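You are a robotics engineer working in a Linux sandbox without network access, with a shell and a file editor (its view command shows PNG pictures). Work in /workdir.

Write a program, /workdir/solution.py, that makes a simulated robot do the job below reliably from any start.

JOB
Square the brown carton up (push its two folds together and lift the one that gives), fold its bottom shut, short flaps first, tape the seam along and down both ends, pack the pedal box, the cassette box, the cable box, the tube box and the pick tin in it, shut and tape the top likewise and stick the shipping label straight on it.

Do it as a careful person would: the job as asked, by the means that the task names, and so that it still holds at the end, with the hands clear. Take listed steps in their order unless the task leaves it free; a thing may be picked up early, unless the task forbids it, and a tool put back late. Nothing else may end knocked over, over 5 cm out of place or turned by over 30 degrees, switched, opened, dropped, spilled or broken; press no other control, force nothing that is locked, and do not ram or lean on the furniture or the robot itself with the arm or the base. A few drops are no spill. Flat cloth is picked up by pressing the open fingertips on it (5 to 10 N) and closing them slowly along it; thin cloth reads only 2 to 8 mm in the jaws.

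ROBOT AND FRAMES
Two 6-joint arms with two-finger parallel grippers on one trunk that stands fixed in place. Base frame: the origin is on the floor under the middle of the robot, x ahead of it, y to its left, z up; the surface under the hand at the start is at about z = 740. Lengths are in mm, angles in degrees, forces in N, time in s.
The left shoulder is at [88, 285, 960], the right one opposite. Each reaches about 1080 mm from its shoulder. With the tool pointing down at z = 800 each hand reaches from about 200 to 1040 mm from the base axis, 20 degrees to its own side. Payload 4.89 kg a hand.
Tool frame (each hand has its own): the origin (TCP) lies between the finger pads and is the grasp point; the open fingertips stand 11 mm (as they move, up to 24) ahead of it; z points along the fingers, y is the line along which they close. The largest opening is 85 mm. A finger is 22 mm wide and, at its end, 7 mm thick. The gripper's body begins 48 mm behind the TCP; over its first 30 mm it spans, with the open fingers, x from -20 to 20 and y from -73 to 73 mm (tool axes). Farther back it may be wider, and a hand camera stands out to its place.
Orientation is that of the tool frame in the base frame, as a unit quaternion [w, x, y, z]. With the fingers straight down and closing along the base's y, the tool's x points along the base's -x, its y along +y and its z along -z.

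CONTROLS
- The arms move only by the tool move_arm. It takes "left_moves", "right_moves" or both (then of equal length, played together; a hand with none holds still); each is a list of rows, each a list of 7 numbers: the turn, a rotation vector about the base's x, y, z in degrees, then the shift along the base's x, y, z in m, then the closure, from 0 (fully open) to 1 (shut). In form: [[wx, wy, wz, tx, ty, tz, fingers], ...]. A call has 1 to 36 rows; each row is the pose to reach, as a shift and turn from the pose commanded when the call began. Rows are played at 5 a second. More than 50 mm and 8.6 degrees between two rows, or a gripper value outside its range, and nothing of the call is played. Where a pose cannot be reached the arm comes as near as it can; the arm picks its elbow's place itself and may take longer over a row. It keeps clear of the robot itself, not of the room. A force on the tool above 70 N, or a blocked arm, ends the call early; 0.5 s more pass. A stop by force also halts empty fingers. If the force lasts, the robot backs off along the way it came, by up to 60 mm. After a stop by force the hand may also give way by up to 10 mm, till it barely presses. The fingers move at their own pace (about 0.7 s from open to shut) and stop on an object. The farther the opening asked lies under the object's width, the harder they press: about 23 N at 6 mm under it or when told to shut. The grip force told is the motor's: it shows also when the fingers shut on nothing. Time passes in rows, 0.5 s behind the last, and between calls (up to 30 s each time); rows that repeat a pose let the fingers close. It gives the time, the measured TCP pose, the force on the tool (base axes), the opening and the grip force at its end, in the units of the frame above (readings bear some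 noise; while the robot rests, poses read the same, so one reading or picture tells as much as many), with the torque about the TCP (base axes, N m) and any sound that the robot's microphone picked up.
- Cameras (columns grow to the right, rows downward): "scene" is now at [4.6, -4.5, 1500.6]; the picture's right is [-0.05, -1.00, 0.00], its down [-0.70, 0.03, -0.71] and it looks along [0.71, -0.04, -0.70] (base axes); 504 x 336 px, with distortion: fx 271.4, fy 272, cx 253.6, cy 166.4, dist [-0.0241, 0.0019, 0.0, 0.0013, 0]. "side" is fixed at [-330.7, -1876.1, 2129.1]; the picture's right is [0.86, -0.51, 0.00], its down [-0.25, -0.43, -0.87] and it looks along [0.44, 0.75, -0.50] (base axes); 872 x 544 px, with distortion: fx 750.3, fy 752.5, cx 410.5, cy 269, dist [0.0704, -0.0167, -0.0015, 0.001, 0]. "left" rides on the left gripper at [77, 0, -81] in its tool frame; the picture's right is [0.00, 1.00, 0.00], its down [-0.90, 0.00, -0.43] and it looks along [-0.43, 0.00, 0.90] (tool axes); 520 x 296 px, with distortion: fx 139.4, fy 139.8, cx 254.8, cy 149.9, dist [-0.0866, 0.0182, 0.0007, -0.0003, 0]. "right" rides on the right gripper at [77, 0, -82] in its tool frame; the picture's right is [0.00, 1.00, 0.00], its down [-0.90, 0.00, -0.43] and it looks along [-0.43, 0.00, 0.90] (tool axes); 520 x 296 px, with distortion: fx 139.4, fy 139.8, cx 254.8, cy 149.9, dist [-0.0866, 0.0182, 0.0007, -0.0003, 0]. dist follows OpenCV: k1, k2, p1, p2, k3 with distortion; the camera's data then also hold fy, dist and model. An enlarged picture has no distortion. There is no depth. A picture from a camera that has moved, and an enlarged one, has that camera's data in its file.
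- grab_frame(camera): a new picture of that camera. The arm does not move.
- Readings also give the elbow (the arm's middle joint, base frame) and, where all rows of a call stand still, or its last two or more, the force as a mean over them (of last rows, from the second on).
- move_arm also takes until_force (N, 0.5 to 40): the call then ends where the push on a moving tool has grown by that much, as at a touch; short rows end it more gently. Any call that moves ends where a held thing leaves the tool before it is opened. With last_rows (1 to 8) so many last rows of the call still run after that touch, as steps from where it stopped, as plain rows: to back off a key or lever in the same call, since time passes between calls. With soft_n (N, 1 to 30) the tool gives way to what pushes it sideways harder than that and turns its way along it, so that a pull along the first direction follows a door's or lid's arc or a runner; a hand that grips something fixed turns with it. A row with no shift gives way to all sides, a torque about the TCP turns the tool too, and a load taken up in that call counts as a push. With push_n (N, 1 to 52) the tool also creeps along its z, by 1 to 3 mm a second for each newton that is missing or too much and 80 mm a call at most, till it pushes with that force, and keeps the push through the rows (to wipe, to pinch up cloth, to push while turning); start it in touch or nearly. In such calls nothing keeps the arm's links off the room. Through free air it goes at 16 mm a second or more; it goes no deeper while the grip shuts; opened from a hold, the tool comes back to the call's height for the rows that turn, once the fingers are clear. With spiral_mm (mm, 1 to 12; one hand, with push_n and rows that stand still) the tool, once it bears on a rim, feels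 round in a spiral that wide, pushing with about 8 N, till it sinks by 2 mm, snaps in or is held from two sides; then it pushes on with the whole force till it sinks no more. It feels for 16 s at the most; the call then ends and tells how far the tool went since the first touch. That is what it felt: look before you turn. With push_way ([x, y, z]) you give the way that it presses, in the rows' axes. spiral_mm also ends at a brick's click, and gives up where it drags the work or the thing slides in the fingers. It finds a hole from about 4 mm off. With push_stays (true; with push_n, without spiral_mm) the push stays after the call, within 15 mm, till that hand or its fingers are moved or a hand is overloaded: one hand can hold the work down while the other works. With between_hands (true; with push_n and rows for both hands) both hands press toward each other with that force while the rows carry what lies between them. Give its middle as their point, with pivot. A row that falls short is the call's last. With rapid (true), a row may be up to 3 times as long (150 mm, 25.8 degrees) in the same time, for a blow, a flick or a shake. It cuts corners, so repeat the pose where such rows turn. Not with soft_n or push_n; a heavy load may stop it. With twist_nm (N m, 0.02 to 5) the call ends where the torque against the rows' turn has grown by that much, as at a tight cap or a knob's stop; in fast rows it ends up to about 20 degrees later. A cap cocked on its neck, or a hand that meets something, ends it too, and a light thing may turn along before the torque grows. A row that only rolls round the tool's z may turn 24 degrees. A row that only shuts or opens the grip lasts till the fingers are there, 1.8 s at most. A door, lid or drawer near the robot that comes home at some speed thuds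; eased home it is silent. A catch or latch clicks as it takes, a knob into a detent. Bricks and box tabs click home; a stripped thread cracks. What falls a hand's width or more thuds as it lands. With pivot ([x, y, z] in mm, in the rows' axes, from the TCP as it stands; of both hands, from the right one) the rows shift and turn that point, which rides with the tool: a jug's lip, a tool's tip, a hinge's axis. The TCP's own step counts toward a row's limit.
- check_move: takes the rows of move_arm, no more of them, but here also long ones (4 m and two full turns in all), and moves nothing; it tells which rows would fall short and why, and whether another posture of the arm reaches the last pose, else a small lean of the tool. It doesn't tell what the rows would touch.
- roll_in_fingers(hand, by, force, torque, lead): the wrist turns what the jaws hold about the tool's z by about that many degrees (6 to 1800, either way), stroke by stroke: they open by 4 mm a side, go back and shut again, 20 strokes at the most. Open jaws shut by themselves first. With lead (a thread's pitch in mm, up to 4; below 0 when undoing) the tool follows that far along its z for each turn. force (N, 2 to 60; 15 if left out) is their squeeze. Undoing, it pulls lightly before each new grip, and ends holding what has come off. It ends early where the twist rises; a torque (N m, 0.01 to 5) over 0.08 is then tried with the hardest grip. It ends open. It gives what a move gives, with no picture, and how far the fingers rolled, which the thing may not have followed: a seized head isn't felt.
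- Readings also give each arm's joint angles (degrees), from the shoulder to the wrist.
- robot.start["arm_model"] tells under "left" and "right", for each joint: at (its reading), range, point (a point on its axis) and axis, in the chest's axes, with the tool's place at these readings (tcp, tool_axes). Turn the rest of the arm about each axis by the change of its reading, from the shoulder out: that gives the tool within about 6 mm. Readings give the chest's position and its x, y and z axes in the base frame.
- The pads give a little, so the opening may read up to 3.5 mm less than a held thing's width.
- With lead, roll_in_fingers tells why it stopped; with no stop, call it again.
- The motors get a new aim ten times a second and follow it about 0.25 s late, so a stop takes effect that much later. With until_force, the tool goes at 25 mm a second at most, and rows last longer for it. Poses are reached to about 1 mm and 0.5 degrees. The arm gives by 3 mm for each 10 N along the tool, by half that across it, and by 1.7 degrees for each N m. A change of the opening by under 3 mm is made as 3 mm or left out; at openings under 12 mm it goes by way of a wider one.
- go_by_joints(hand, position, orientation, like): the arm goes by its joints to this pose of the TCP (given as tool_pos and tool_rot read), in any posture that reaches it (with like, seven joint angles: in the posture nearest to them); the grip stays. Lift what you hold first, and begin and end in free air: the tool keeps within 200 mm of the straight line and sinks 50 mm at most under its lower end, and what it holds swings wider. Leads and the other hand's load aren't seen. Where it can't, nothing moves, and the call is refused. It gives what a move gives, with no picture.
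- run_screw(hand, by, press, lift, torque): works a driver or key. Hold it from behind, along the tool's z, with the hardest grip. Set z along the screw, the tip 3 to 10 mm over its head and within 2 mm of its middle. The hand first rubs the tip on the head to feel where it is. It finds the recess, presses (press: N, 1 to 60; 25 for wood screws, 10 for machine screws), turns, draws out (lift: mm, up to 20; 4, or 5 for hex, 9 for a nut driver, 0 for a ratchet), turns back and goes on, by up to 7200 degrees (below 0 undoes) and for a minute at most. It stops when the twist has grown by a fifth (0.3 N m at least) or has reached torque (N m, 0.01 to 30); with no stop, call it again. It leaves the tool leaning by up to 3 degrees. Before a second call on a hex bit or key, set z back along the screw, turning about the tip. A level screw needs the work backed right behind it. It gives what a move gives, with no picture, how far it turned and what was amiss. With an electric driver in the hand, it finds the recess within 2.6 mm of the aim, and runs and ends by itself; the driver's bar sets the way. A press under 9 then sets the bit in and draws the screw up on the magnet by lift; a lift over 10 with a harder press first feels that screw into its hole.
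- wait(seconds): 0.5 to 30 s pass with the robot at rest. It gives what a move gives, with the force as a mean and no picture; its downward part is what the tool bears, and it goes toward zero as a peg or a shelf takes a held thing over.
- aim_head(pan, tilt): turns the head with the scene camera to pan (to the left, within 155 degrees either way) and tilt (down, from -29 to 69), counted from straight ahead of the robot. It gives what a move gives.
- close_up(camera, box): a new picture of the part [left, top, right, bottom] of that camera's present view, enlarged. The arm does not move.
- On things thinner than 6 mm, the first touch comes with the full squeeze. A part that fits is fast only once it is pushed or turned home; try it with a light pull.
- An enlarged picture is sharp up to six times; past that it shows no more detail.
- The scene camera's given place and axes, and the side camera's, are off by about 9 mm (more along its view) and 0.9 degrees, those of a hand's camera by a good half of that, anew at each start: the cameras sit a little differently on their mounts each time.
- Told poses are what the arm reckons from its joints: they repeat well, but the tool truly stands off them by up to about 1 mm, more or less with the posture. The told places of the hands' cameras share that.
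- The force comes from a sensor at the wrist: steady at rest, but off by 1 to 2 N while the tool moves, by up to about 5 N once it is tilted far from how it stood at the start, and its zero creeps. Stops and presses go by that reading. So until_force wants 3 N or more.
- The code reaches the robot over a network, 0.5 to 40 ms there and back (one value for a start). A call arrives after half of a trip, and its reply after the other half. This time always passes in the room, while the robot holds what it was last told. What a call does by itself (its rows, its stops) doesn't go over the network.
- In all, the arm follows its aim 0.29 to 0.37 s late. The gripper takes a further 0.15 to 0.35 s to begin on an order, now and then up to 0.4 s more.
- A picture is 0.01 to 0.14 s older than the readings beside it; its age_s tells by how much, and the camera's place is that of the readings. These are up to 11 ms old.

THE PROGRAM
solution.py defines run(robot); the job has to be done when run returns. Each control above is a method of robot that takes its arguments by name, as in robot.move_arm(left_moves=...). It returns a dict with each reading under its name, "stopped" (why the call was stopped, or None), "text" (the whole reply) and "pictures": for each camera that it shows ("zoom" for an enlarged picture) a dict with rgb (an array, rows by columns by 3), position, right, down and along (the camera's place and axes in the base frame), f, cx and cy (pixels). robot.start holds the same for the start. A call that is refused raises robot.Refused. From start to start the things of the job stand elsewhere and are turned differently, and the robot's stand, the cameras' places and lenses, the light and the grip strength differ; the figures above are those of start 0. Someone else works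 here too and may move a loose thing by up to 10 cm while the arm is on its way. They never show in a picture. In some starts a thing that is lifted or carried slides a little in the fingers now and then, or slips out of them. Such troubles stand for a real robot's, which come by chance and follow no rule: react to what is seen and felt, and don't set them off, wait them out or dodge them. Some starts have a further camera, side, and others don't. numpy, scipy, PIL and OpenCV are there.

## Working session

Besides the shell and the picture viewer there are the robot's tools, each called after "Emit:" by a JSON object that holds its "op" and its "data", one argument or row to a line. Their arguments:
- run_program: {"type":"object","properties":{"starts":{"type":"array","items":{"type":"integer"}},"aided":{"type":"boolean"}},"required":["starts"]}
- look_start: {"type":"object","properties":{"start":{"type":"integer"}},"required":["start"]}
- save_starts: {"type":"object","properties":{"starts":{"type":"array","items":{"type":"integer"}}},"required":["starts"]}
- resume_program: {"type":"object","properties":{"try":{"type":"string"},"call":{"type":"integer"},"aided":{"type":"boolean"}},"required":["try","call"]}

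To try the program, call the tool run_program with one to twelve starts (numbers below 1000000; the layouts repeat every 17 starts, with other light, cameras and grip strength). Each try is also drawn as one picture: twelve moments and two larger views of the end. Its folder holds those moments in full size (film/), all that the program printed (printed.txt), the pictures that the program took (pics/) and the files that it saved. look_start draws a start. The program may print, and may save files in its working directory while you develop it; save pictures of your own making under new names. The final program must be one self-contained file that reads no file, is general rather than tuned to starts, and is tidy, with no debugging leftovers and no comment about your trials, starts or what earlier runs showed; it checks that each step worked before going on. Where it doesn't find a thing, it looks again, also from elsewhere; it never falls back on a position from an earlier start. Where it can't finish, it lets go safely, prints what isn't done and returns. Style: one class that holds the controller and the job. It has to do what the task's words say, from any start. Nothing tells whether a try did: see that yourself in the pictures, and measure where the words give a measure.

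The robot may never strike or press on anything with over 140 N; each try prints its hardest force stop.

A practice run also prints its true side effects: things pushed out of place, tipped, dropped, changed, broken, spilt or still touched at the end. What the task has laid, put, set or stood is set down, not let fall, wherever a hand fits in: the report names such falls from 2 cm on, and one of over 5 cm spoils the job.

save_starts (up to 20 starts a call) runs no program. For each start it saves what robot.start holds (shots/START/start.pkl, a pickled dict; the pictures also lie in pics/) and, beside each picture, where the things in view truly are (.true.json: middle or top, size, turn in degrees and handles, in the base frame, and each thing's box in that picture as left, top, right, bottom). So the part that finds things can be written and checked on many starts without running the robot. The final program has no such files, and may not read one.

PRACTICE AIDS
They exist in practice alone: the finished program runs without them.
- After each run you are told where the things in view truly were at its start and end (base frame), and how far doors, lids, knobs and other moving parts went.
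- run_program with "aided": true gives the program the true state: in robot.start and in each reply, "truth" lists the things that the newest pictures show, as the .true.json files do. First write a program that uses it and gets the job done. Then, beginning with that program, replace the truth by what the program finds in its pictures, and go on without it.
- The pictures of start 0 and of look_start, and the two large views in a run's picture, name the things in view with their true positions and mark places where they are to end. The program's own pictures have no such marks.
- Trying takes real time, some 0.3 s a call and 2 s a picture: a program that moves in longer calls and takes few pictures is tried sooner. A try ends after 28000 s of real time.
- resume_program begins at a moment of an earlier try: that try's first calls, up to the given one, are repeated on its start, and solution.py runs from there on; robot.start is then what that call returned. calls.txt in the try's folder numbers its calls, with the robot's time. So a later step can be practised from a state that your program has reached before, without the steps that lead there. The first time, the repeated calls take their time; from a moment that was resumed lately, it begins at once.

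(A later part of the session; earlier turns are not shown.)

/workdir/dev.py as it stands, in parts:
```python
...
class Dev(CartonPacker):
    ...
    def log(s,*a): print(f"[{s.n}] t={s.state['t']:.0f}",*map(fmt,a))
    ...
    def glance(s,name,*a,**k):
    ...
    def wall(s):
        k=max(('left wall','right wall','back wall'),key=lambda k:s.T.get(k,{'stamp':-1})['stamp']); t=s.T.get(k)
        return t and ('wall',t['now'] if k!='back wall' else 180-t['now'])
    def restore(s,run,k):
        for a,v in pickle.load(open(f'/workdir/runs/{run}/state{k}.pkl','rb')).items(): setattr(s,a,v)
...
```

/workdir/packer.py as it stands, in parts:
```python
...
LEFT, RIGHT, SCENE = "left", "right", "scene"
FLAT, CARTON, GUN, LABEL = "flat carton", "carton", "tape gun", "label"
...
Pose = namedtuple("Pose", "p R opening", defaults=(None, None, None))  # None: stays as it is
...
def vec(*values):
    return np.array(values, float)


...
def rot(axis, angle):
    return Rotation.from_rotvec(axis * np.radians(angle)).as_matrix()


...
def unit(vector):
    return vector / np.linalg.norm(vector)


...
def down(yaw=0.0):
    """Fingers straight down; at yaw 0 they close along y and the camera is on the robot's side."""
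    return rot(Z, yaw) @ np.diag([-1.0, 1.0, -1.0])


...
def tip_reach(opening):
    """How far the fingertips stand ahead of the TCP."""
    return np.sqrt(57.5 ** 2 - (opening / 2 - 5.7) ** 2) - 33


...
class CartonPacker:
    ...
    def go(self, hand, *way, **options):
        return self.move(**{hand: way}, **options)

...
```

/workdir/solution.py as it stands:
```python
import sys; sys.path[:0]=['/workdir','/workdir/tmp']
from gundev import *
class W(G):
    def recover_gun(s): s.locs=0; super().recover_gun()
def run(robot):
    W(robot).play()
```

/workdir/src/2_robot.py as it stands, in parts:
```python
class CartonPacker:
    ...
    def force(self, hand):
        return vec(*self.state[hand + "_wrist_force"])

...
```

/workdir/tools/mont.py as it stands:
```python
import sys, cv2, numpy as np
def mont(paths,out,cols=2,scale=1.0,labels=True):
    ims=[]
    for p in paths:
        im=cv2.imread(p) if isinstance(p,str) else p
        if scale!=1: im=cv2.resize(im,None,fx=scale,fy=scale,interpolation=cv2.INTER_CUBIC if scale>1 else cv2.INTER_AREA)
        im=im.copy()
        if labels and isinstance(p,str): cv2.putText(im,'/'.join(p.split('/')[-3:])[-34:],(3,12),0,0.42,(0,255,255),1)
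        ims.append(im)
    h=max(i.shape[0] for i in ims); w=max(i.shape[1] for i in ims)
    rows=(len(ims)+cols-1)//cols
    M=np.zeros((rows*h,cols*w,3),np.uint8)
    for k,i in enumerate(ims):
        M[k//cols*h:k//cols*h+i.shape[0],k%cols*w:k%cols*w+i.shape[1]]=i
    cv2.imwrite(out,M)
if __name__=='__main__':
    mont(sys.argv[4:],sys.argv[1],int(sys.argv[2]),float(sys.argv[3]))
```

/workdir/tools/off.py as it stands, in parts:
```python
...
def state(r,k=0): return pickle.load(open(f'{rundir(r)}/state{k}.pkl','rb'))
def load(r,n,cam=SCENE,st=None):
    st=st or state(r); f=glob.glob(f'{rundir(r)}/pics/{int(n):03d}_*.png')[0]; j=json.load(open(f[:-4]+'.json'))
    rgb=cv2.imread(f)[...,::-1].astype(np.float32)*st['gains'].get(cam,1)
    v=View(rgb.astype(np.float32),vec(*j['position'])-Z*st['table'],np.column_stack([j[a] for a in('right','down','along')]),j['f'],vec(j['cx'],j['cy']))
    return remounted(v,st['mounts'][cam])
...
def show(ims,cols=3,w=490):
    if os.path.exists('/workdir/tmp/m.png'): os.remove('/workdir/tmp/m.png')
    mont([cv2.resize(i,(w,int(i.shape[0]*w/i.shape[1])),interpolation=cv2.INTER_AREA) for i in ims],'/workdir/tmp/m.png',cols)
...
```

```bash
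cd /workdir && sed -n 528,806p src/1_head.py; sed -n 864,910p src/1_head.py
```

```text
def fit_solids(view, mask, hidden, solids, starts):
    """The place at which convex solids cover a mask best, and the share that they have in common."""
    seen, level = ~hidden | mask, starts[0].p[2]

    def overlap(state):
        place = Place(vec(state[0], state[1], level), state[2])
        shape = silhouette(view, [at(place, solid) for solid in solids])
        return np.count_nonzero(shape & mask) / np.count_nonzero(shape & seen | mask)

    rough = [climb(overlap, (*start.p[:2], start.yaw), (8, 8, 10), 0) for start in starts]
    state, fit = climb(overlap, max(rough, key=lambda result: result[1])[0], (4, 4, 4))
    return Found(Place(vec(state[0], state[1], level), state[2]), fit)


def middle_of(view, mask, level):
    return on_level(view, np.argwhere(mask).mean(0)[::-1], level)


def spot_block(view, colour, size, floor):
    """The block of this colour and size that stands on the floor."""
    hidden = hsv(view.rgb)[2] < 28
    if colour != "white":
        for other in COLOURS.keys() - {colour}:
            hidden |= morph(coloured(view.rgb, other), cv2.MORPH_CLOSE, 7)
    found = []
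    for mask in blobs(coloured(view.rgb, colour), 5):
        middle = middle_of(view, mask, floor + size[2] / 2)
        starts = [Place(middle, yaw) for yaw in (-60, -15, 30, 75)]
        if 0.4 < mask.sum() / (1 + silhouette(view, [middle + block(size)]).sum()) < 2:
            place, fit = fit_solids(view, mask, hidden, [block(size)], starts)
            found.append(Found(Place(place.p, wrap(place.yaw, 180)), fit))
    return max(found, key=lambda one: one.fit, default=None)


def without_tools(view, places):
    """The view with the tape gun and the label's feeder blacked out, which have the colours of items."""
    tools = [at(places[GUN], block((310, 130, 60), (94, 17, 0))), at(places[LABEL], block(FEEDER_SIZE, -Z * 37))]
    return view._replace(rgb=view.rgb * ~silhouette(view, tools)[..., None])


def spot_item(view, item):
    """An item that stands on the tray: by its colour, then more exactly by its edges."""
    found = spot_block(view, item.colour, item.size, TRAY_FLOOR)
    return found and found._replace(place=spot_box(view, found.place, item.size, 6, 3).place)


def beyond_outline(view, points, pixels):
    """How far some pixels lie outside the convex outline of some points, at the points' distance."""
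    hull = project(view, points)
    hull = hull[cv2.convexHull(hull.astype(np.float32), returnPoints=False)[:, 0]]
    normals = (np.roll(hull, -1, 0) - hull) @ [[0, -1], [1, 0]]
    normals /= np.linalg.norm(normals, axis=1, keepdims=True)
    scale = np.linalg.norm(points.mean(0) - view.origin) / view.f
    return scale * np.max(pixels @ normals.T - np.sum(hull * normals, 1), 1)


def fit_box(rims, size, near):
    """The box whose outline or top passes through the rim points of each view, and the share that it meets.

    Points that lie inside count little, as glare or another thing may hide the box there.
    """
    def misses(box):
        whole = corners(box)
        top, gaps = whole[np.argsort(whole[:, 2])[4:]], []
        for view, rim in rims:
            outer, inner = (beyond_outline(view, part, rim) - 0.5 for part in (whole, top))
            gaps.append(np.maximum(outer, -np.abs(inner)))
        return np.concatenate(gaps)

    def box_of(state, sides):
        tilt = turned(vec(*state[4:], 0)) if len(state) > 4 else np.eye(3)
        return Box(state[:3], tilt @ rot(Z, state[3]), sides)

    def residuals(state, sides, give):
        gaps = misses(box_of(state, sides))
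        return np.where(gaps > 0, gaps, give * np.arctan(gaps / give))

    def refined(state, sides):
        for give in (10, 1.5):
            result = least_squares(residuals, state, args=(sides, give), method="lm", x_scale=3, max_nfev=150)
            state = result.x
        return np.mean(result.fun ** 2), state, sides

    faces = {size[first:] + size[:first] for first in range(3)}
    level = [refined(vec(*near, yaw), sides) for sides, yaw in product(faces, (0, 45, 90, 135))]
    tilted = [refined(vec(*state, 0, 0), sides) for _, state, sides in sorted(level, key=lambda fit: fit[0])[:6]]
    box = box_of(*min(level + tilted, key=lambda fit: fit[0] if len(fit[1]) == 4 else 1.3 * fit[0] + 1.0)[1:])
    return Found(box, np.mean(np.abs(misses(box)) < 2.5))


def rim_of(mask):
    """Evenly spaced pixels round the convex hull of a mask."""
    hull = cv2.convexHull(np.argwhere(mask)[:, ::-1].astype(np.int32))[:, 0]
    return np.vstack([line(start, end, 1) for start, end in zip(hull, np.roll(hull, 1, 0))])[::8]


def spot_in_space(views, item):
    """The box of an item that may lie any way and on anything, by its colour in two or more views from above."""
    patches = [[(middle_of(view, patch, 40), patch) for patch in blobs(lit(view.rgb, item.colour), 4)]
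               for view in views]
    found = {}
    for (middle, _), reach in product([patch for seen in patches for patch in seen[:2]], (40, 80)):
        masks = [np.any([patch for other, patch in seen if np.linalg.norm(other - middle) < reach], 0)
                 for seen in patches]
        areas = tuple(map(np.sum, masks))
        rims = [(view, rim_of(mask)) for view, mask, area in zip(views, masks, areas) if area > 400]
        if len(rims) >= 2 and areas not in found:
            found[areas] = fit_box(rims, item.size, middle)
    resting = [one for one in found.values() if one.fit > 0.6 and -12 < corners(one.place)[:, 2].min() < 80]
    return max(resting, key=lambda one: one.fit).place if resting else None


def box_nearby(views, box):
    """The level box as all views agree on its edges, if it is about where it is thought to be."""
    found = [spot_box(view, Place(box.p, heading_of(box.R[:, 0])), box.size, 12, 6) for view in views]
    states = np.array([(*place.p, place.yaw) for place, _ in found])
    *middle, yaw = np.median(states, 0)
    agreed = box.R[2, 2] > 0.999 and min(fit for _, fit in found) > 0.85 and np.ptp(states[:, :2], axis=0).max() < 5
    return Box(vec(*middle), rot(Z, yaw), box.size) if agreed else None


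def red_patches(view):
    """Red things in the light; brown wood in deep shade has much the same hue."""
    return blobs(coloured(view.rgb, "red") & (hsv(view.rgb)[2] > 56), 6)


def spot_gun(view, last):
    """The tape gun on the table, by its red hub and handle; where it was last, a hand may hide part of it."""
    patches, starts = red_patches(view), [last] if last else []
    for hub, handle in permutations(patches, 2):
        grip = middle_of(view, handle, GUN_LEVEL)
        ahead = middle_of(view, hub, GUN_LEVEL + GUN_HUB[2]) - grip
        if abs(np.hypot(*ahead[:2]) - np.hypot(*GUN_HUB[:2])) < 30:
            starts.append(Place(grip, heading_of(ahead) - heading_of(GUN_HUB)))
    _, saturation, value = hsv(view.rgb)
    hidden = (value < 60) | (saturation < 0.26) | coloured(view.rgb, "teal")
    solids, found = [GUN_HUB + ring(35), block((133, 19, 28), (8, -1, 0))], []
    for start in starts:
        shape = silhouette(view, [at(start, solid) for solid in solids])
        mask = np.any([patch for patch in patches if np.any(patch & shape)], 0)
        if np.sum(mask) > 0.25 * shape.sum():
            found.append(fit_solids(view, mask, hidden, solids, [start]))
    return max(found, key=lambda one: one.fit, default=None)


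def red_of_gun(view, gun):
    """Where a view shows the tape gun's handle and hub; from below, its plate covers part of them."""
    side = np.sign((view.origin - gun.p) @ gun.R[:, 2])
    handle, hub, plate = (silhouette(view, [gun.p + solid @ gun.R.T])
                          for solid in (block(*GUN_HANDLE), GUN_ROLL + ring(35) + Z * 24 * side, GUN_PLATE))
    return (handle | hub) & ~plate if side < 0 else handle | hub


def spot_fallen_gun(views):
    """The tape gun, however it lies, by its red parts in four views; the last one is from above, any may be hidden."""
    patches = [[(middle_of(view, patch, GUN_LEVEL), patch) for patch in red_patches(view)] for view in views]
    hull = np.vstack([block(*GUN_HANDLE), GUN_PLATE, *(GUN_ROLL + ring(53) + Z * z for z in (-25, 25))])
    seen, found = [hsv(view.rgb)[2] > 45 for view in views], []
    for middle, handle in patches[-1][:4]:
        masks = [np.any([patch for other, patch in some if np.linalg.norm(other - middle) < 170], 0)
                 for some in patches]
        spread = on_level(views[-1], np.argwhere(handle)[:, ::-1], GUN_LEVEL) - middle
        heading = heading_of(np.linalg.eigh(spread.T @ spread)[1][:, -1])

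        def gun_at(state):
            return Box(state[:3], rot(Z, state[3]) @ rot(Y, state[4]) @ rot(X, state[5]), None)

        def overlap(state):
            gun = gun_at(state)
            shapes, lowest = [red_of_gun(view, gun) for view in views], gun.p[2] + np.min(hull @ gun.R[2])
            shares = sorted(np.count_nonzero(shape & mask) / (1 + np.count_nonzero(shape & free | mask))
                            for shape, mask, free in zip(shapes, masks, seen))
            return np.average(shares, weights=(0.3, 1, 1, 1)) - min(abs(lowest), 20) / 250

        starts = [vec(*middle, heading + turn, 0, roll) for turn, roll in product((0, 180), range(0, 360, 90))]
        rough = [climb(overlap, start, (10, 10, 10, 8, 8, 20), 0) for start in sorted(starts, key=overlap)[-4:]]
        state, fit = climb(overlap, max(rough, key=lambda result: result[1])[0], (4, 4, 4, 3, 3, 8), 2)
        found.append(Found(gun_at(state), fit))
    return max(found, key=lambda one: one.fit, default=None)


def hub_offset(view, hand):
    """How far the held gun's hub is shifted and pitched from its due place, by the dark groove round it."""
    dark, grip = grooves(view.rgb[..., 0]).clip(0, 0.4), gun_grip()

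    def along_groove(image, offset):
        points = GUN_HUB + offset[:3] + ring(35) @ rot(Y, offset[3]).T
        return sample(view, image, hand.p + (points - grip.p) @ grip.R @ hand.R.T)

    soft, sharp = blur(dark, 2.5), blur(dark, 0.8)
    starts = sorted((vec(x, 0, z, 0) for x, z in product(range(-30, 31, 3), range(-45, 25, 3))),
                    key=lambda offset: -along_groove(soft, offset).mean())
    offset, _ = max((climb(lambda trial: along_groove(sharp, trial).mean(), start, (2, 2, 2, 2))
                     for start in starts[:8]), key=lambda result: result[1])
    return offset * (np.mean(along_groove(sharp, offset) > 0.08) > 0.85)


def spot_flat_carton(view, around):
    """The flat carton, by its outline: card is paler in colour than the wood around it.

    Its y points to the side of the two slots in its upper layer, and its bottom flaps to its -x.
    """
    level, spacing = 11.0, 4.0
    red, green, blue = np.moveaxis(np.log(blur(view.rgb, 1.0) + 4), -1, 0)
    pallor = 2 * (green - red) + blue - green
    brown = morph(coloured(view.rgb, "wood"), cv2.MORPH_OPEN, 5)
    weight = brown.astype(np.float32)
    pallor = np.where(brown, pallor - blur(pallor * weight, 30) / (blur(weight, 30) + 1e-3), 0).clip(-0.1, 0.1)
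    rim = outline(FLAT_HALF_WIDTH, FLAT_HALF_LENGTH, spacing)
    outward = np.sign(rim) * (np.abs(rim) >= (FLAT_HALF_WIDTH, FLAT_HALF_LENGTH, 1))

    points = vec(*around[:2], level) + grid(460, 460, spacing)
    plan, best = blur(sample(view, pallor, points), 1.2), (-np.inf, None)
    for yaw in range(0, 180, 3):
        kernel = np.zeros((125, 125), np.float32)
        for sign in (1, -1):
            cells = np.round((rim - outward * 9 * sign) @ rot(Z, yaw).T / spacing).astype(int) + 62
            np.add.at(kernel, (cells[:, 0], cells[:, 1]), sign)
        response = cv2.filter2D(plan, -1, kernel, borderType=cv2.BORDER_CONSTANT)[60:-60, 60:-60]
        if response.max() > best[0]:
            best = response.max(), (*points[60:-60, 60:-60].reshape(-1, 3)[response.argmax()][:2], yaw)
    pallor[~brown] = -0.1

    def contrast(state, width):
        place = Place(vec(*state[:2], level), state[2])
        return np.mean([sample(view, pallor, at(place, rim - outward * gap))
                        - sample(view, pallor, at(place, rim + outward * gap)) for gap in range(1, width, 2)], 0)

    state, _ = climb(lambda trial: contrast(trial, 6).sum(), best[1], (3, 3, 1.5))
    steps = contrast(state, 12) > 0.03
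    fit = min(steps[(outward @ side) > 0].mean() for side in (X, Y, -X, -Y))

    dark = grooves(view.rgb.mean(2))
    slots = np.vstack([grid(30, 8, 1) + vec(x, SLOT_PLACE, 0) for x in (-88, 88)])
    depths = [sample(view, dark, at(Place(vec(*state[:2], level), state[2] + flip), slots)).max(1).mean()
              for flip in (0, 180)]
    place = Place(vec(*state[:2], 0), wrap(state[2] + 180 * np.argmax(depths)))
    return Found(place, fit if max(depths) > 1.5 * min(depths) else 0.0)


def facing_edges(view, place, size):
    """Short runs of four points along those edges of a box that the camera can see."""
    eye, half, runs = (view.origin - place.p) @ rot(Z, place.yaw), vec(*size) / 2, []
    for a, b in combinations(block(size), 2):
        if np.count_nonzero(a != b) == 1 and np.any((a == b) & (eye * np.sign(a) > half)):
            runs.append(np.linspace(a, b, 4 * max(1, int(np.linalg.norm(b - a) / 18)) + 2)[1:-1].reshape(-1, 4, 3))
    return np.vstack(runs)


def spot_box(view, near, size, reach, swing):
    """A box within some reach and swing of a place, by the edges that it shows."""
    red, green, blue = np.moveaxis(np.log(view.rgb + 8), -1, 0)
    look, runs = np.dstack([green, 2 * (red - green), blue - green]), facing_edges(view, near, size)

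    def edge_meter(sigma):
        smooth = blur(look, sigma) * sigma / 8
        slopes = [cv2.Sobel(smooth, -1, *order) for order in ((1, 0), (0, 1))]

        def meter(states):
            turns = Rotation.from_rotvec(np.radians(states[:, 2:]) * Z).as_matrix()
            middles = np.column_stack([states[:, :2], np.full(len(states), near.p[2])])
            points = runs.reshape(-1, 3) @ turns.transpose(0, 2, 1) + middles[:, None]
            pixels = project(view, points).reshape(len(states), -1, 4, 2)
            along = pixels[:, :, -1] - pixels[:, :, 0]
            along /= np.linalg.norm(along, axis=-1, keepdims=True)
            dx, dy = (sample(view, slope, points).reshape(len(states), -1, 4, 3) for slope in slopes)
            across = dx.mean(2) * along[..., 1:] - dy.mean(2) * along[..., :1]
            return np.linalg.norm(across, axis=-1) / (np.sqrt((dx ** 2 + dy ** 2).sum(-1)).mean(-1) + 0.03)

        return meter

    shifts, swings = np.arange(-reach, reach + 1, 6.0), np.arange(-swing, swing + 1, 3.0)
    states = np.array(list(product(shifts, shifts, swings))) + (*near.p[:2], near.yaw)
    rough, fine = edge_meter(3.0), edge_meter(1.0)
    scores = np.concatenate([rough(part).mean(1) for part in np.array_split(states, len(states) // 2000 + 1)])
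    state, _ = max((climb(lambda trial: fine(trial[None]).mean(), start, (2, 2, 1))
                    for start in states[np.argsort(-scores)[:5]]), key=lambda result: result[1])
    return Found(Place(vec(*state[:2], near.p[2]), state[2]), np.mean(fine(state[None]) > 0.3))



def room_around(view, mask, discs):
    """A function that gives how far points on the table are from a mask and from some discs."""
    spacing, points = 5.0, MIDDLE + grid(400, 500, 5.0)
    taken = sample(view, morph(mask, cv2.MORPH_OPEN, 3).astype(np.float32), points) > 0.5
    for middle, radius in discs:
        taken |= np.linalg.norm((points - middle)[..., :2], axis=-1) < radius
    room = spacing * (distance_transform_edt(~taken) - distance_transform_edt(taken))
    return lambda spots: map_coordinates(room, (np.atleast_2d(spots) - points[0, 0]).T[:2] / spacing,
                                         order=1, mode="nearest")


def front_edge(view):
    """Where the bright table top ends toward the robot."""
    points = vec(560, 0, 0) + grid(190, 250, 2.0)
    profile = np.median(sample(view, view.rgb.mean(2), points), 1)
    steps = np.correlate(profile, np.repeat((-1, 1), 10), "valid")
    return points[np.argmax(steps) + 10, 0, 0]


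def cramped(room, needed):
    return np.mean(np.maximum(needed - room, 0) ** 2)


def sliding_route(start, goal, crowding):
    """Places, at most 10 degrees apart, by which the flat carton gets to the goal with most room."""
    routes, shortest = [], wrap(goal.yaw - start.yaw)
    for turn in (shortest, shortest - 360 * np.sign(shortest)):
        count = int(max(abs(turn) / 10, distance(start, goal) / 40)) + 1
        route, total = [start], 0.0
        for index in range(1, count):
            yaw = start.yaw + turn * index / count
            straight = route[-1].p + (goal.p - route[-1].p) / (count + 1 - index)

            def cost(state):
                middle = vec(*state, 0)
                return crowding(Place(middle, yaw)) + np.sum(((middle - straight) / 12) ** 2)

            state, score = climb(lambda trial: -cost(trial), straight[:2], (16, 16), 2)
            route.append(Place(vec(*state, 0), yaw))
            total += 10 - score
        routes.append((total, route[1:] + [Place(goal.p, start.yaw + turn)]))
    return min(routes, key=lambda option: option[0])[1]
```

```bash
cd /workdir && cat tools/verify.py; cp packer.py solution.py; python3 -m pyflakes solution.py 2>&1 | head; wc solution.py; grep -n "#" solution.py | grep -v "\-\-\-\-" | cut -c1-170
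```

```text
"""montage of the checking pictures of finished runs: tape (top view, far wall) x2, packed carton, label"""
import sys; sys.path.insert(0,'/workdir/tools')
from off import *
def shots(d):
    fs=sorted(glob.glob(d+'/pics/*.png')); J=[json.load(open(f[:-4]+'.json')) for f in fs]
    out=[]; far=[i for i,(f,j) in enumerate(zip(fs,J)) if 'zoom' in f and 'right' in fs[i-1] and j['position'][2]<1200 and i>45 and 'zoom' in fs[i-2] and J[i-2]['position'][2]>1400 and j['f']>0 and abs(j['along'][2])<0.9 and i+1<len(fs) and J[i+1]['position'][2]>1400 and 'zoom' in fs[i-3] and 'zoom' in fs[i-2]]
    return fs,J,far
if __name__=='__main__':
    for d in sorted(glob.glob(f'/workdir/runs/{sys.argv[1]}*')):
        fs,J,far=shots(d); print(d[-12:],len(fs),[os.path.basename(fs[i]) for i in far],[np.round(J[i]['position']) for i in far])
python3.13: No module named pyflakes
  2002  12203 101702 solution.py
25:WRIST_BACK, WRIST_ASIDE = 242.0, 134.0  # the wrist, from the TCP and from the arm's plane
27:TRAVEL = 300.0  # the height at which the hands pass over everything
28:MIDDLE = np.array([730.0, 0.0, 0.0])  # of the part of the table that the arms reach
34:BESIDE_FOLD = FLAT_HALF_LENGTH + 6  # where the fingers come down to push its folds
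35:LYING, BOTTOM_UP, UPRIGHT = 78.0, 126.0, 52.5  # heights of the walls' middle
36:HINGE, LID = 47.0, 53.0  # the short flaps' hinges and the shut top, over the walls' middle
37:INNER_FLOOR, HEADROOM, OVER_FLAPS = 6.0, 96.0, 205.0  # heights in and over the upright carton
38:SPLAY = 38.0  # how far its near long flap stays bent outward
39:LOW_PITCH = -48.0  # of the hands before a quarter turn; any lower, and the wrists would touch the items
40:WORK_YAW = 50.0  # the carton's heading at which both arms reach all of its faces
42:# The tape gun's frame: origin in the handle, x toward the nose, z up as it lies on the table.
48:# Ranges of hue, each with its least saturation, once the wood is balanced to WOOD.
52:# The same for faces that are lit or glare: a range of hue and the least chroma.
56:Item = namedtuple("Item", "name colour size depth")  # depth: how far the fingers reach down its sides
61:Pose = namedtuple("Pose", "p R opening", defaults=(None, None, None))  # None: stays as it is
64:Grasp = namedtuple("Grasp", "size grip")  # an item's size as it lies, and the hand's pose over the middle of its base
66:Sight = namedtuple("Sight", "spot span least_fit hand first")  # how to look for a thing, and at which y first
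67:Load = namedtuple("Load", "name rest")  # a thing in the fingers, and the hand's pose that sets it back
68:Hold = namedtuple("Hold", "x y yaw level pitch gap")  # the carton between the two hands
920:        self.boxes = {}  # the items as seen from above, in the carton's frame
923:        self.level, self.height = 0.0, 0.0  # of the standing carton: its walls' middle and their top
977:                # Fingers that only rested on something have come off it.
992:            # A stop also relaxes a resting hand that presses on something.
1728:        # The tape sticks where the roller presses, so each face is felt for first. Corners are passed clear.
1742:        # Now the tape holds the flaps, and the left hand makes way and keeps the carton from sliding.
1754:        # Tilting the gun brings its blade onto the tape.grep: warning: stray \ before -
grep: warning: stray \ before -
grep: warning: stray \ before -
```

View /workdir/runs/097_start79/film.png

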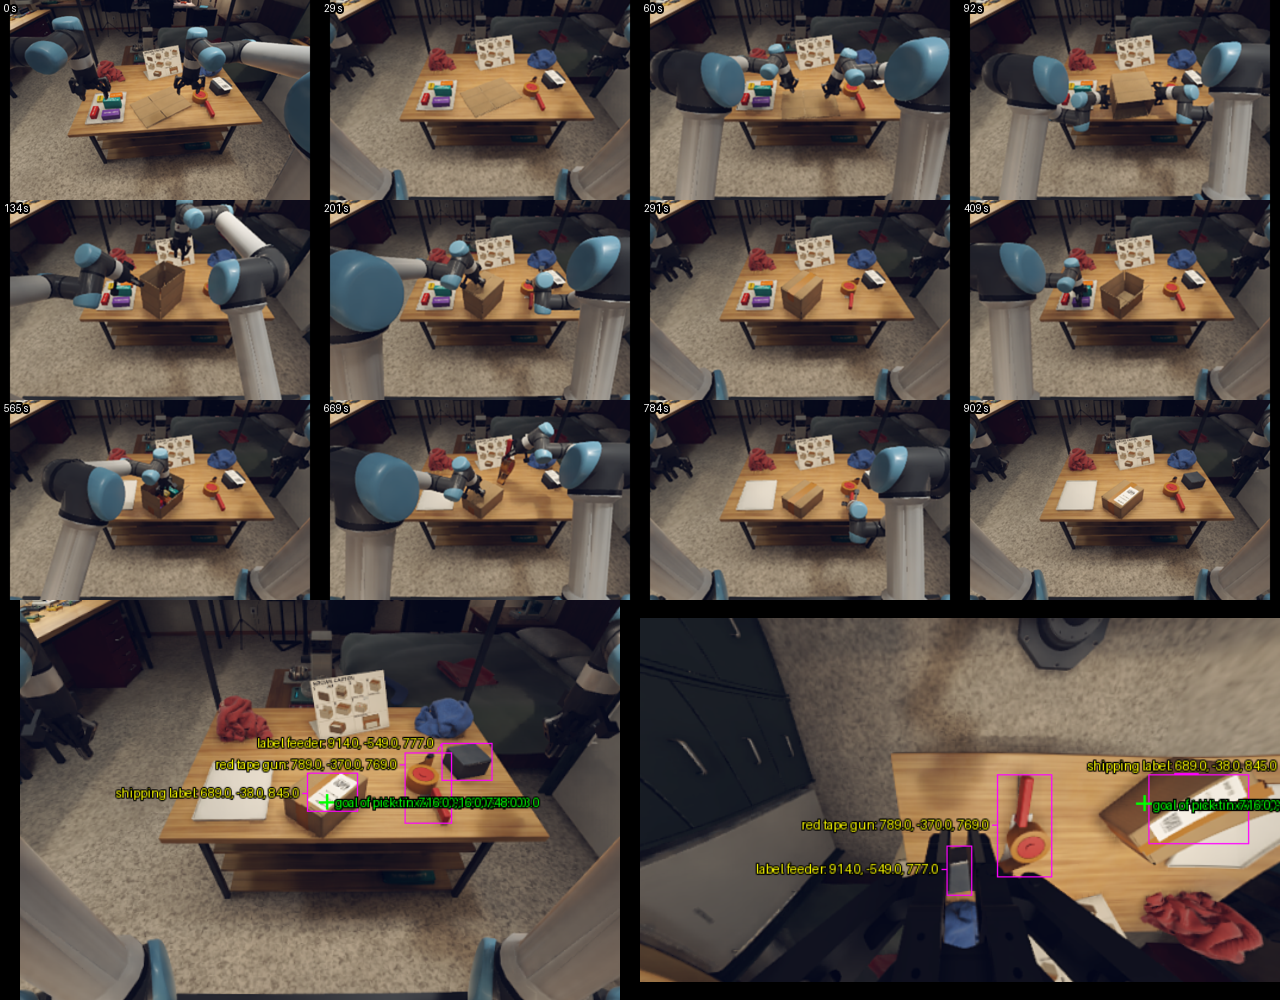

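```bash
cd /workdir; cat > tools/verify.py <<'EOF'
"""montage of the checking pictures of finished runs: bottom tape, its far wall, packed carton, top tape's far wall, label"""
import sys; sys.path.insert(0,'/workdir/tools')
from off import *
def shots(d):
    fs=sorted(glob.glob(d+'/pics/*.png')); J=[json.load(open(f[:-4]+'.json')) for f in fs]
    want=(rot(Z,50)@rot(X,25)@down())@vec(-.43,0,.9)
    far=[i for i,(f,j) in enumerate(zip(fs,J)) if 'zoom' in f and 'right' in fs[i-1] and vec(*j['along'])@want>.98 and J[i-2]['position'][2]>1400 and i>45]
    last=max(i for i,f in enumerate(fs) if f.endswith('left.png'))
    return [fs[i] for i in (far[0]-2,far[0],last-3,far[-1],len(fs)-1)],len(far)
if __name__=='__main__':
    ims=[]
    for d in [d for a in sys.argv[1:] for d in sorted(glob.glob(f'/workdir/runs/{a}*'))]:
        fs,n=shots(d); print(d[-12:],n,[os.path.basename(f)[:3] for f in fs])
        for k,f in enumerate(fs):
            im=cv2.imread(f); h,w=im.shape[:2]; c=int(h*1.15)//2; im=cv2.resize(im[:,w//2-c:w//2+c],(299,260),interpolation=cv2.INTER_AREA)
            im=(255*(im/255.)**.8).astype(np.uint8)
            if k==0: cv2.putText(im,d.split('start')[-1],(4,18),0,.6,(255,255,0),2)
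            ims.append(im)
    show(ims,5,299)
EOF
python3 tools/verify.py 097_start7[0-3]
```

```text
  File "/workdir/tools/verify.py", line 13, in <module>
    fs,n=shots(d); print(d[-12:],n,[os.path.basename(f)[:3] for f in fs])
         ~~~~~^^^
  File "/workdir/tools/verify.py", line 9, in shots
    return [fs[i] for i in (far[0]-2,far[0],last-3,far[-1],len(fs)-1)],len(far)
                            ~~~^^^
IndexError: list index out of range
```

View /workdir/tmp/m.png

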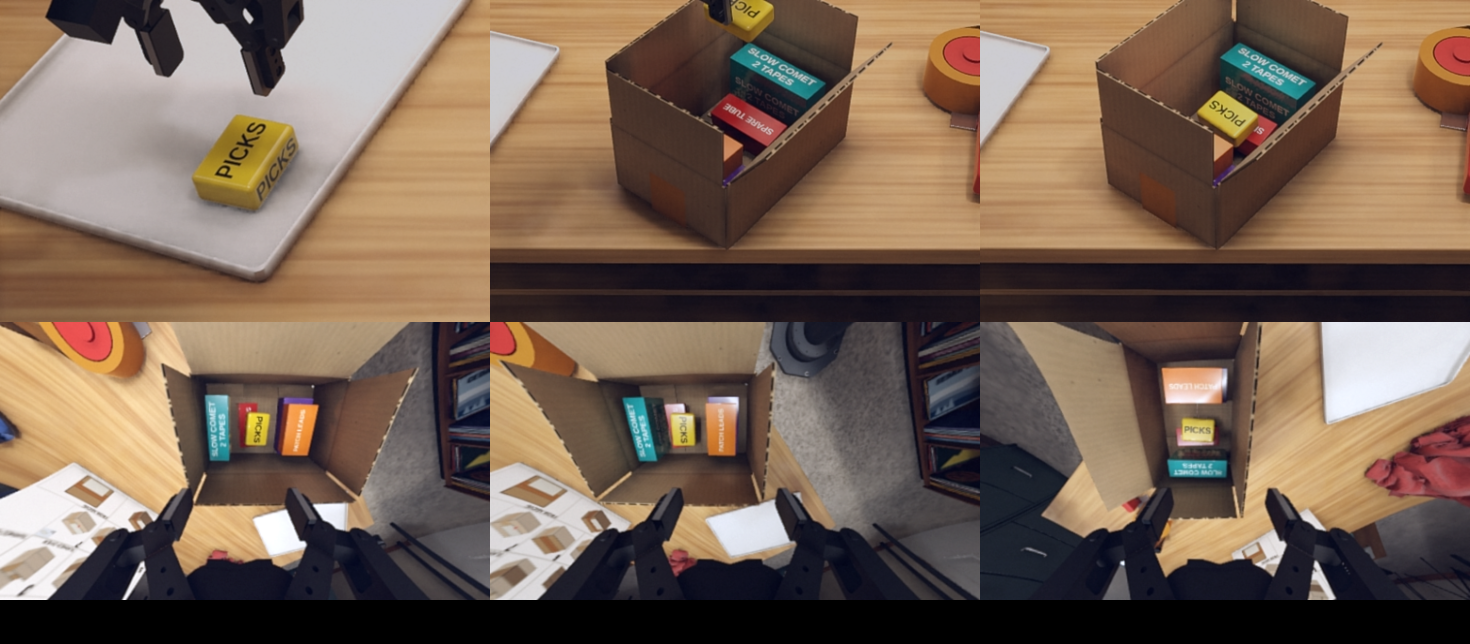

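```bash
cd /workdir && rm -f tmp/m.png; python3 - <<'EOF'
import sys; sys.path.insert(0,'/workdir/tools')
from off import *
d='/workdir/runs/097_start70'
fs=sorted(glob.glob(d+'/pics/*.png'))
for f in fs[30:]:
    j=json.load(open(f[:-4]+'.json'))
    if 'right' in f: print(os.path.basename(f),vec(*j['position']),100*vec(*j['along']))
print(100*(rot(Z,50)@rot(X,25)@down())@vec(-.43,0,.9)); print([os.path.basename(f)[:-4] for f in fs[55:85]])
EOF
```

```text
038_right.png [ 759.5 -446.8 1016. ] [  0.2  43.3 -90.1]
165_right.png [ 726.7 -233.8  882.3] [ 37.5  -7.1 -92.4]
169_right.png [ 840.9 -221.2 1001.7] [ 52.5  76.3 -37.6]
198_right.png [ 432.8   79.6 1026.8] [ 77.5  57.7 -25.9]
212_right.png [ 804.2 -280.5 1102. ] [ 43.1  38.  -81.9]
433_right.png [ 725.8 -234.3  881.5] [ 38.2  -7.6 -92.1]
436_right.png [ 818.5 -233.7 1002.1] [ 59.4  71.  -37.8]
465_right.png [440.6 110.3 953.2] [ 82.9  49.4 -26.2]
478_right.png [ 776.6 -299.  1028.8] [ 42.9  38.4 -81.7]
[ -1.5  57.4 -81.6]
['085_zoom', '095_zoom', '097_zoom', '109_zoom', '131_zoom', '132_zoom', '135_zoom', '140_zoom', '145_zoom', '157_zoom', '158_zoom', '161_zoom', '165_right', '166_zoom', '169_right', '170_zoom', '198_right', '199_zoom', '208_zoom', '209_zoom', '212_right', '213_zoom', '216_zoom', '217_zoom', '220_zoom', '223_zoom', '253_zoom', '254_zoom', '256_zoom', '267_zoom']
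```

```bash
cd /workdir && python3 - <<'EOF'
import re
s=open('/workdir/tools/verify.py').read()
s=s.replace("want=(rot(Z,50)@rot(X,25)@down())@vec(-.43,0,.9)","want=unit(vec(.43,.38,-.82))")
s=s.replace("vec(*j['along'])@want>.98","vec(*J[i-1]['along'])@want>.99")
open('/workdir/tools/verify.py','w').write(s)
EOF
python3 tools/verify.py 097_start7[0-3]
```

```text
/097_start70 2 ['209', '213', '395', '479', '519']
/097_start71 2 ['216', '219', '406', '498', '547']
/097_start72 2 ['225', '229', '468', '567', '615']
/097_start73 2 ['197', '200', '378', '461', '500']
```

View /workdir/tmp/m.png

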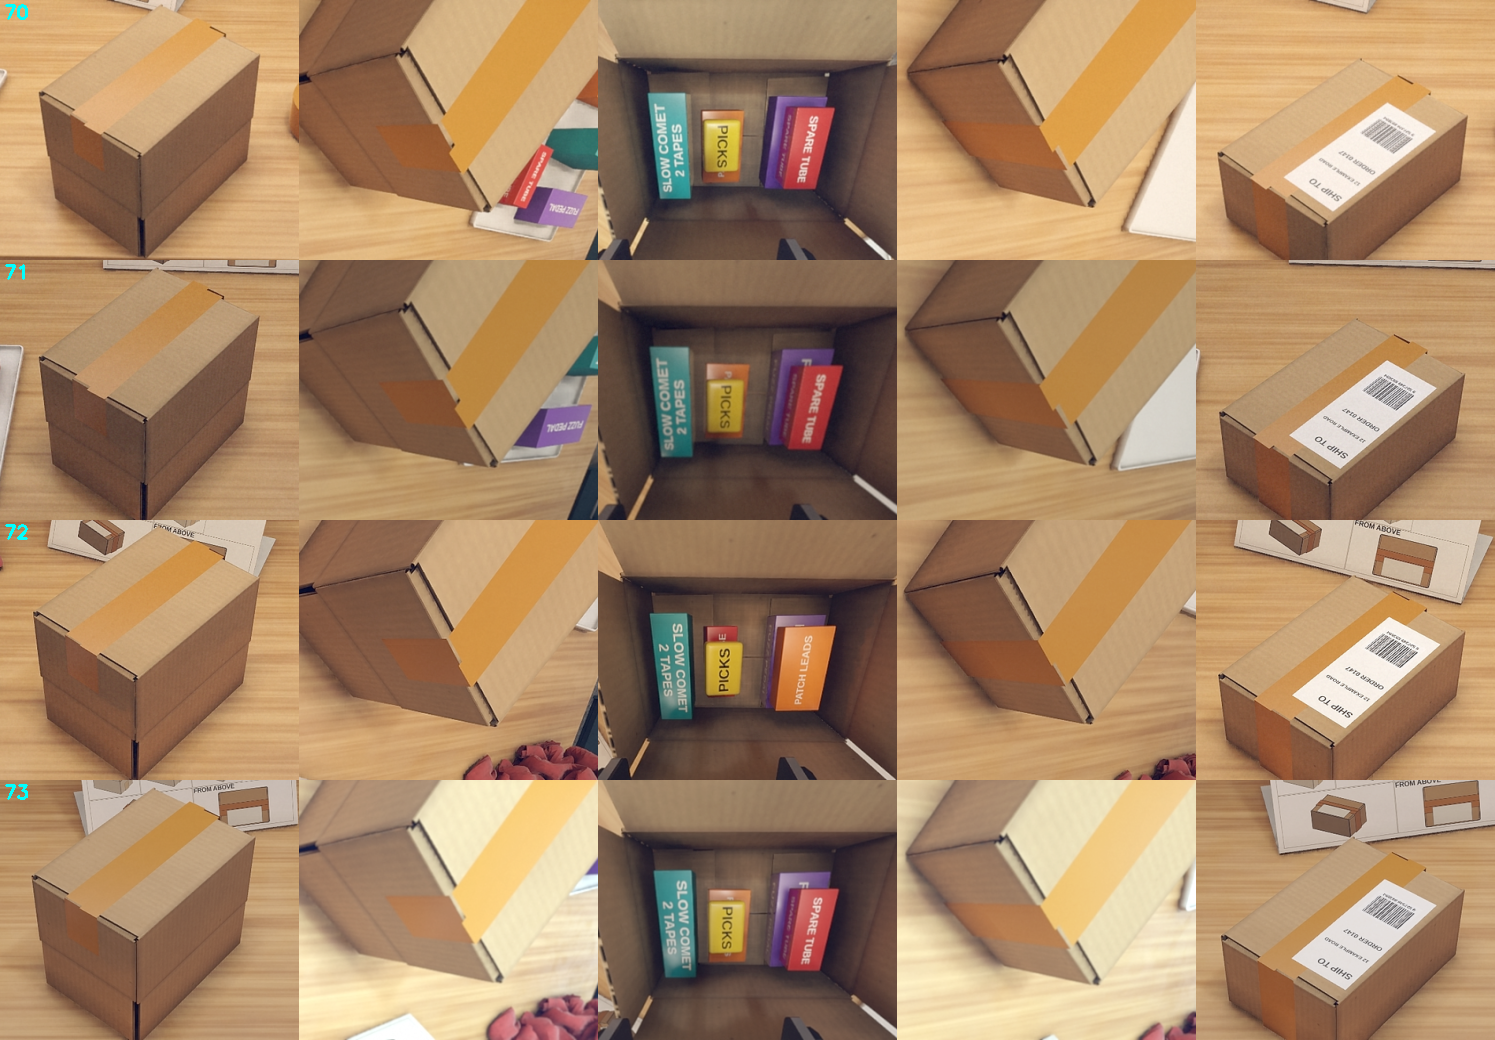

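```bash
cd /workdir && for d in runs/09[67]_*; do echo -n "${d##*/} "; grep DONE $d/notes.txt | sed 's/.*(wall \(.*\))/\1/' | tr '\n' ' '; echo; done
```

```text
096_start61 2.0 90.1 88.7 88.7 88.8 88.8 88.8 88.8 88.7 
096_start62 2.0 88.1 87.6 87.5 87.6 87.6 87.6 87.6 87.6 
096_start63 2.0 89.8 87.4 87.4 87.5 87.5 87.5 87.5 87.5 
096_start64 2.0 89.4 87.5 87.5 87.6 87.6 87.6 87.5 87.5 
096_start65 2.0 89.4 88.2 88.2 88.3 88.3 88.3 88.2 88.2 
096_start66 2.0 89.7 87.4 87.4 87.5 87.5 87.5 87.5 87.5 
096_start67 2.0 89.0 87.8 87.8 87.9 87.9 87.9 87.9 87.9 
096_start69 2.0 90.2 87.4 87.4 87.6 87.5 87.6 87.5 87.5 
097_start70 2.0 89.6 87.4 87.4 87.5 87.5 87.5 87.5 87.5 
097_start71 2.0 89.8 87.4 87.4 87.5 87.5 87.5 87.5 87.5 
097_start72 2.0 89.1 88.6 88.6 88.6 88.6 88.6 88.6 88.6 
097_start73 2.0 89.7 88.3 88.3 88.4 88.4 88.4 88.3 88.3 
097_start74 2.0 89.9 87.5 87.5 87.6 87.6 87.6 87.6 87.6 
097_start75 2.0 89.9 87.6 87.6 87.7 87.7 87.7 87.7 87.7 
097_start76 2.0 89.8 88.2 88.2 88.3 88.3 88.3 88.3 88.3 
097_start77 2.0 89.3 88.2 88.2 88.2 88.2 88.2 88.2 88.2 
097_start78 2.0 89.5 87.7 87.6 87.7 87.7 87.7 87.7 87.7 
097_start79 2.0 89.8 87.5 87.5 87.6 87.6 87.6 87.5 87.5 
```

```bash
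cd /workdir; grep DONE runs/097_start70/notes.txt | head -4; cat > solution.py <<'EOF'
import sys; sys.path[:0]=['/workdir','/workdir/tmp']
from dev import *
def run(robot):
    s=Dev(robot); s.restore('097_start70',2)
    c=s.places[CARTON]; a=s.aim[LEFT]; piv=a.p+a.R@vec(11,0,tip_reach(40))
    def tw(t):
        R=rot(Z,t); s.go(LEFT,Pose(piv+R@(a.p-piv),R@a.R),turn=3); seen=s.glance(CARTON)
        s.log('twist',t,s.wall(),seen,s.force(LEFT),vec(*s.state['left_wrist_torque'])*100)
    for t in (0,3,6,9,12,15,18,12,6,0,-6,-12,0): tw(t)
EOF
```

```text
[54] t=41 DONE 0 look the table over real 67 (wall 2.0)
[111] t=135 DONE 1 square the carton up real 204 (wall 89.6)
[132] t=191 DONE 2 fold the bottom shut real 287 (wall 87.4)
[184] t=292 DONE 3 tape the bottom real 443 (wall 87.4)
```

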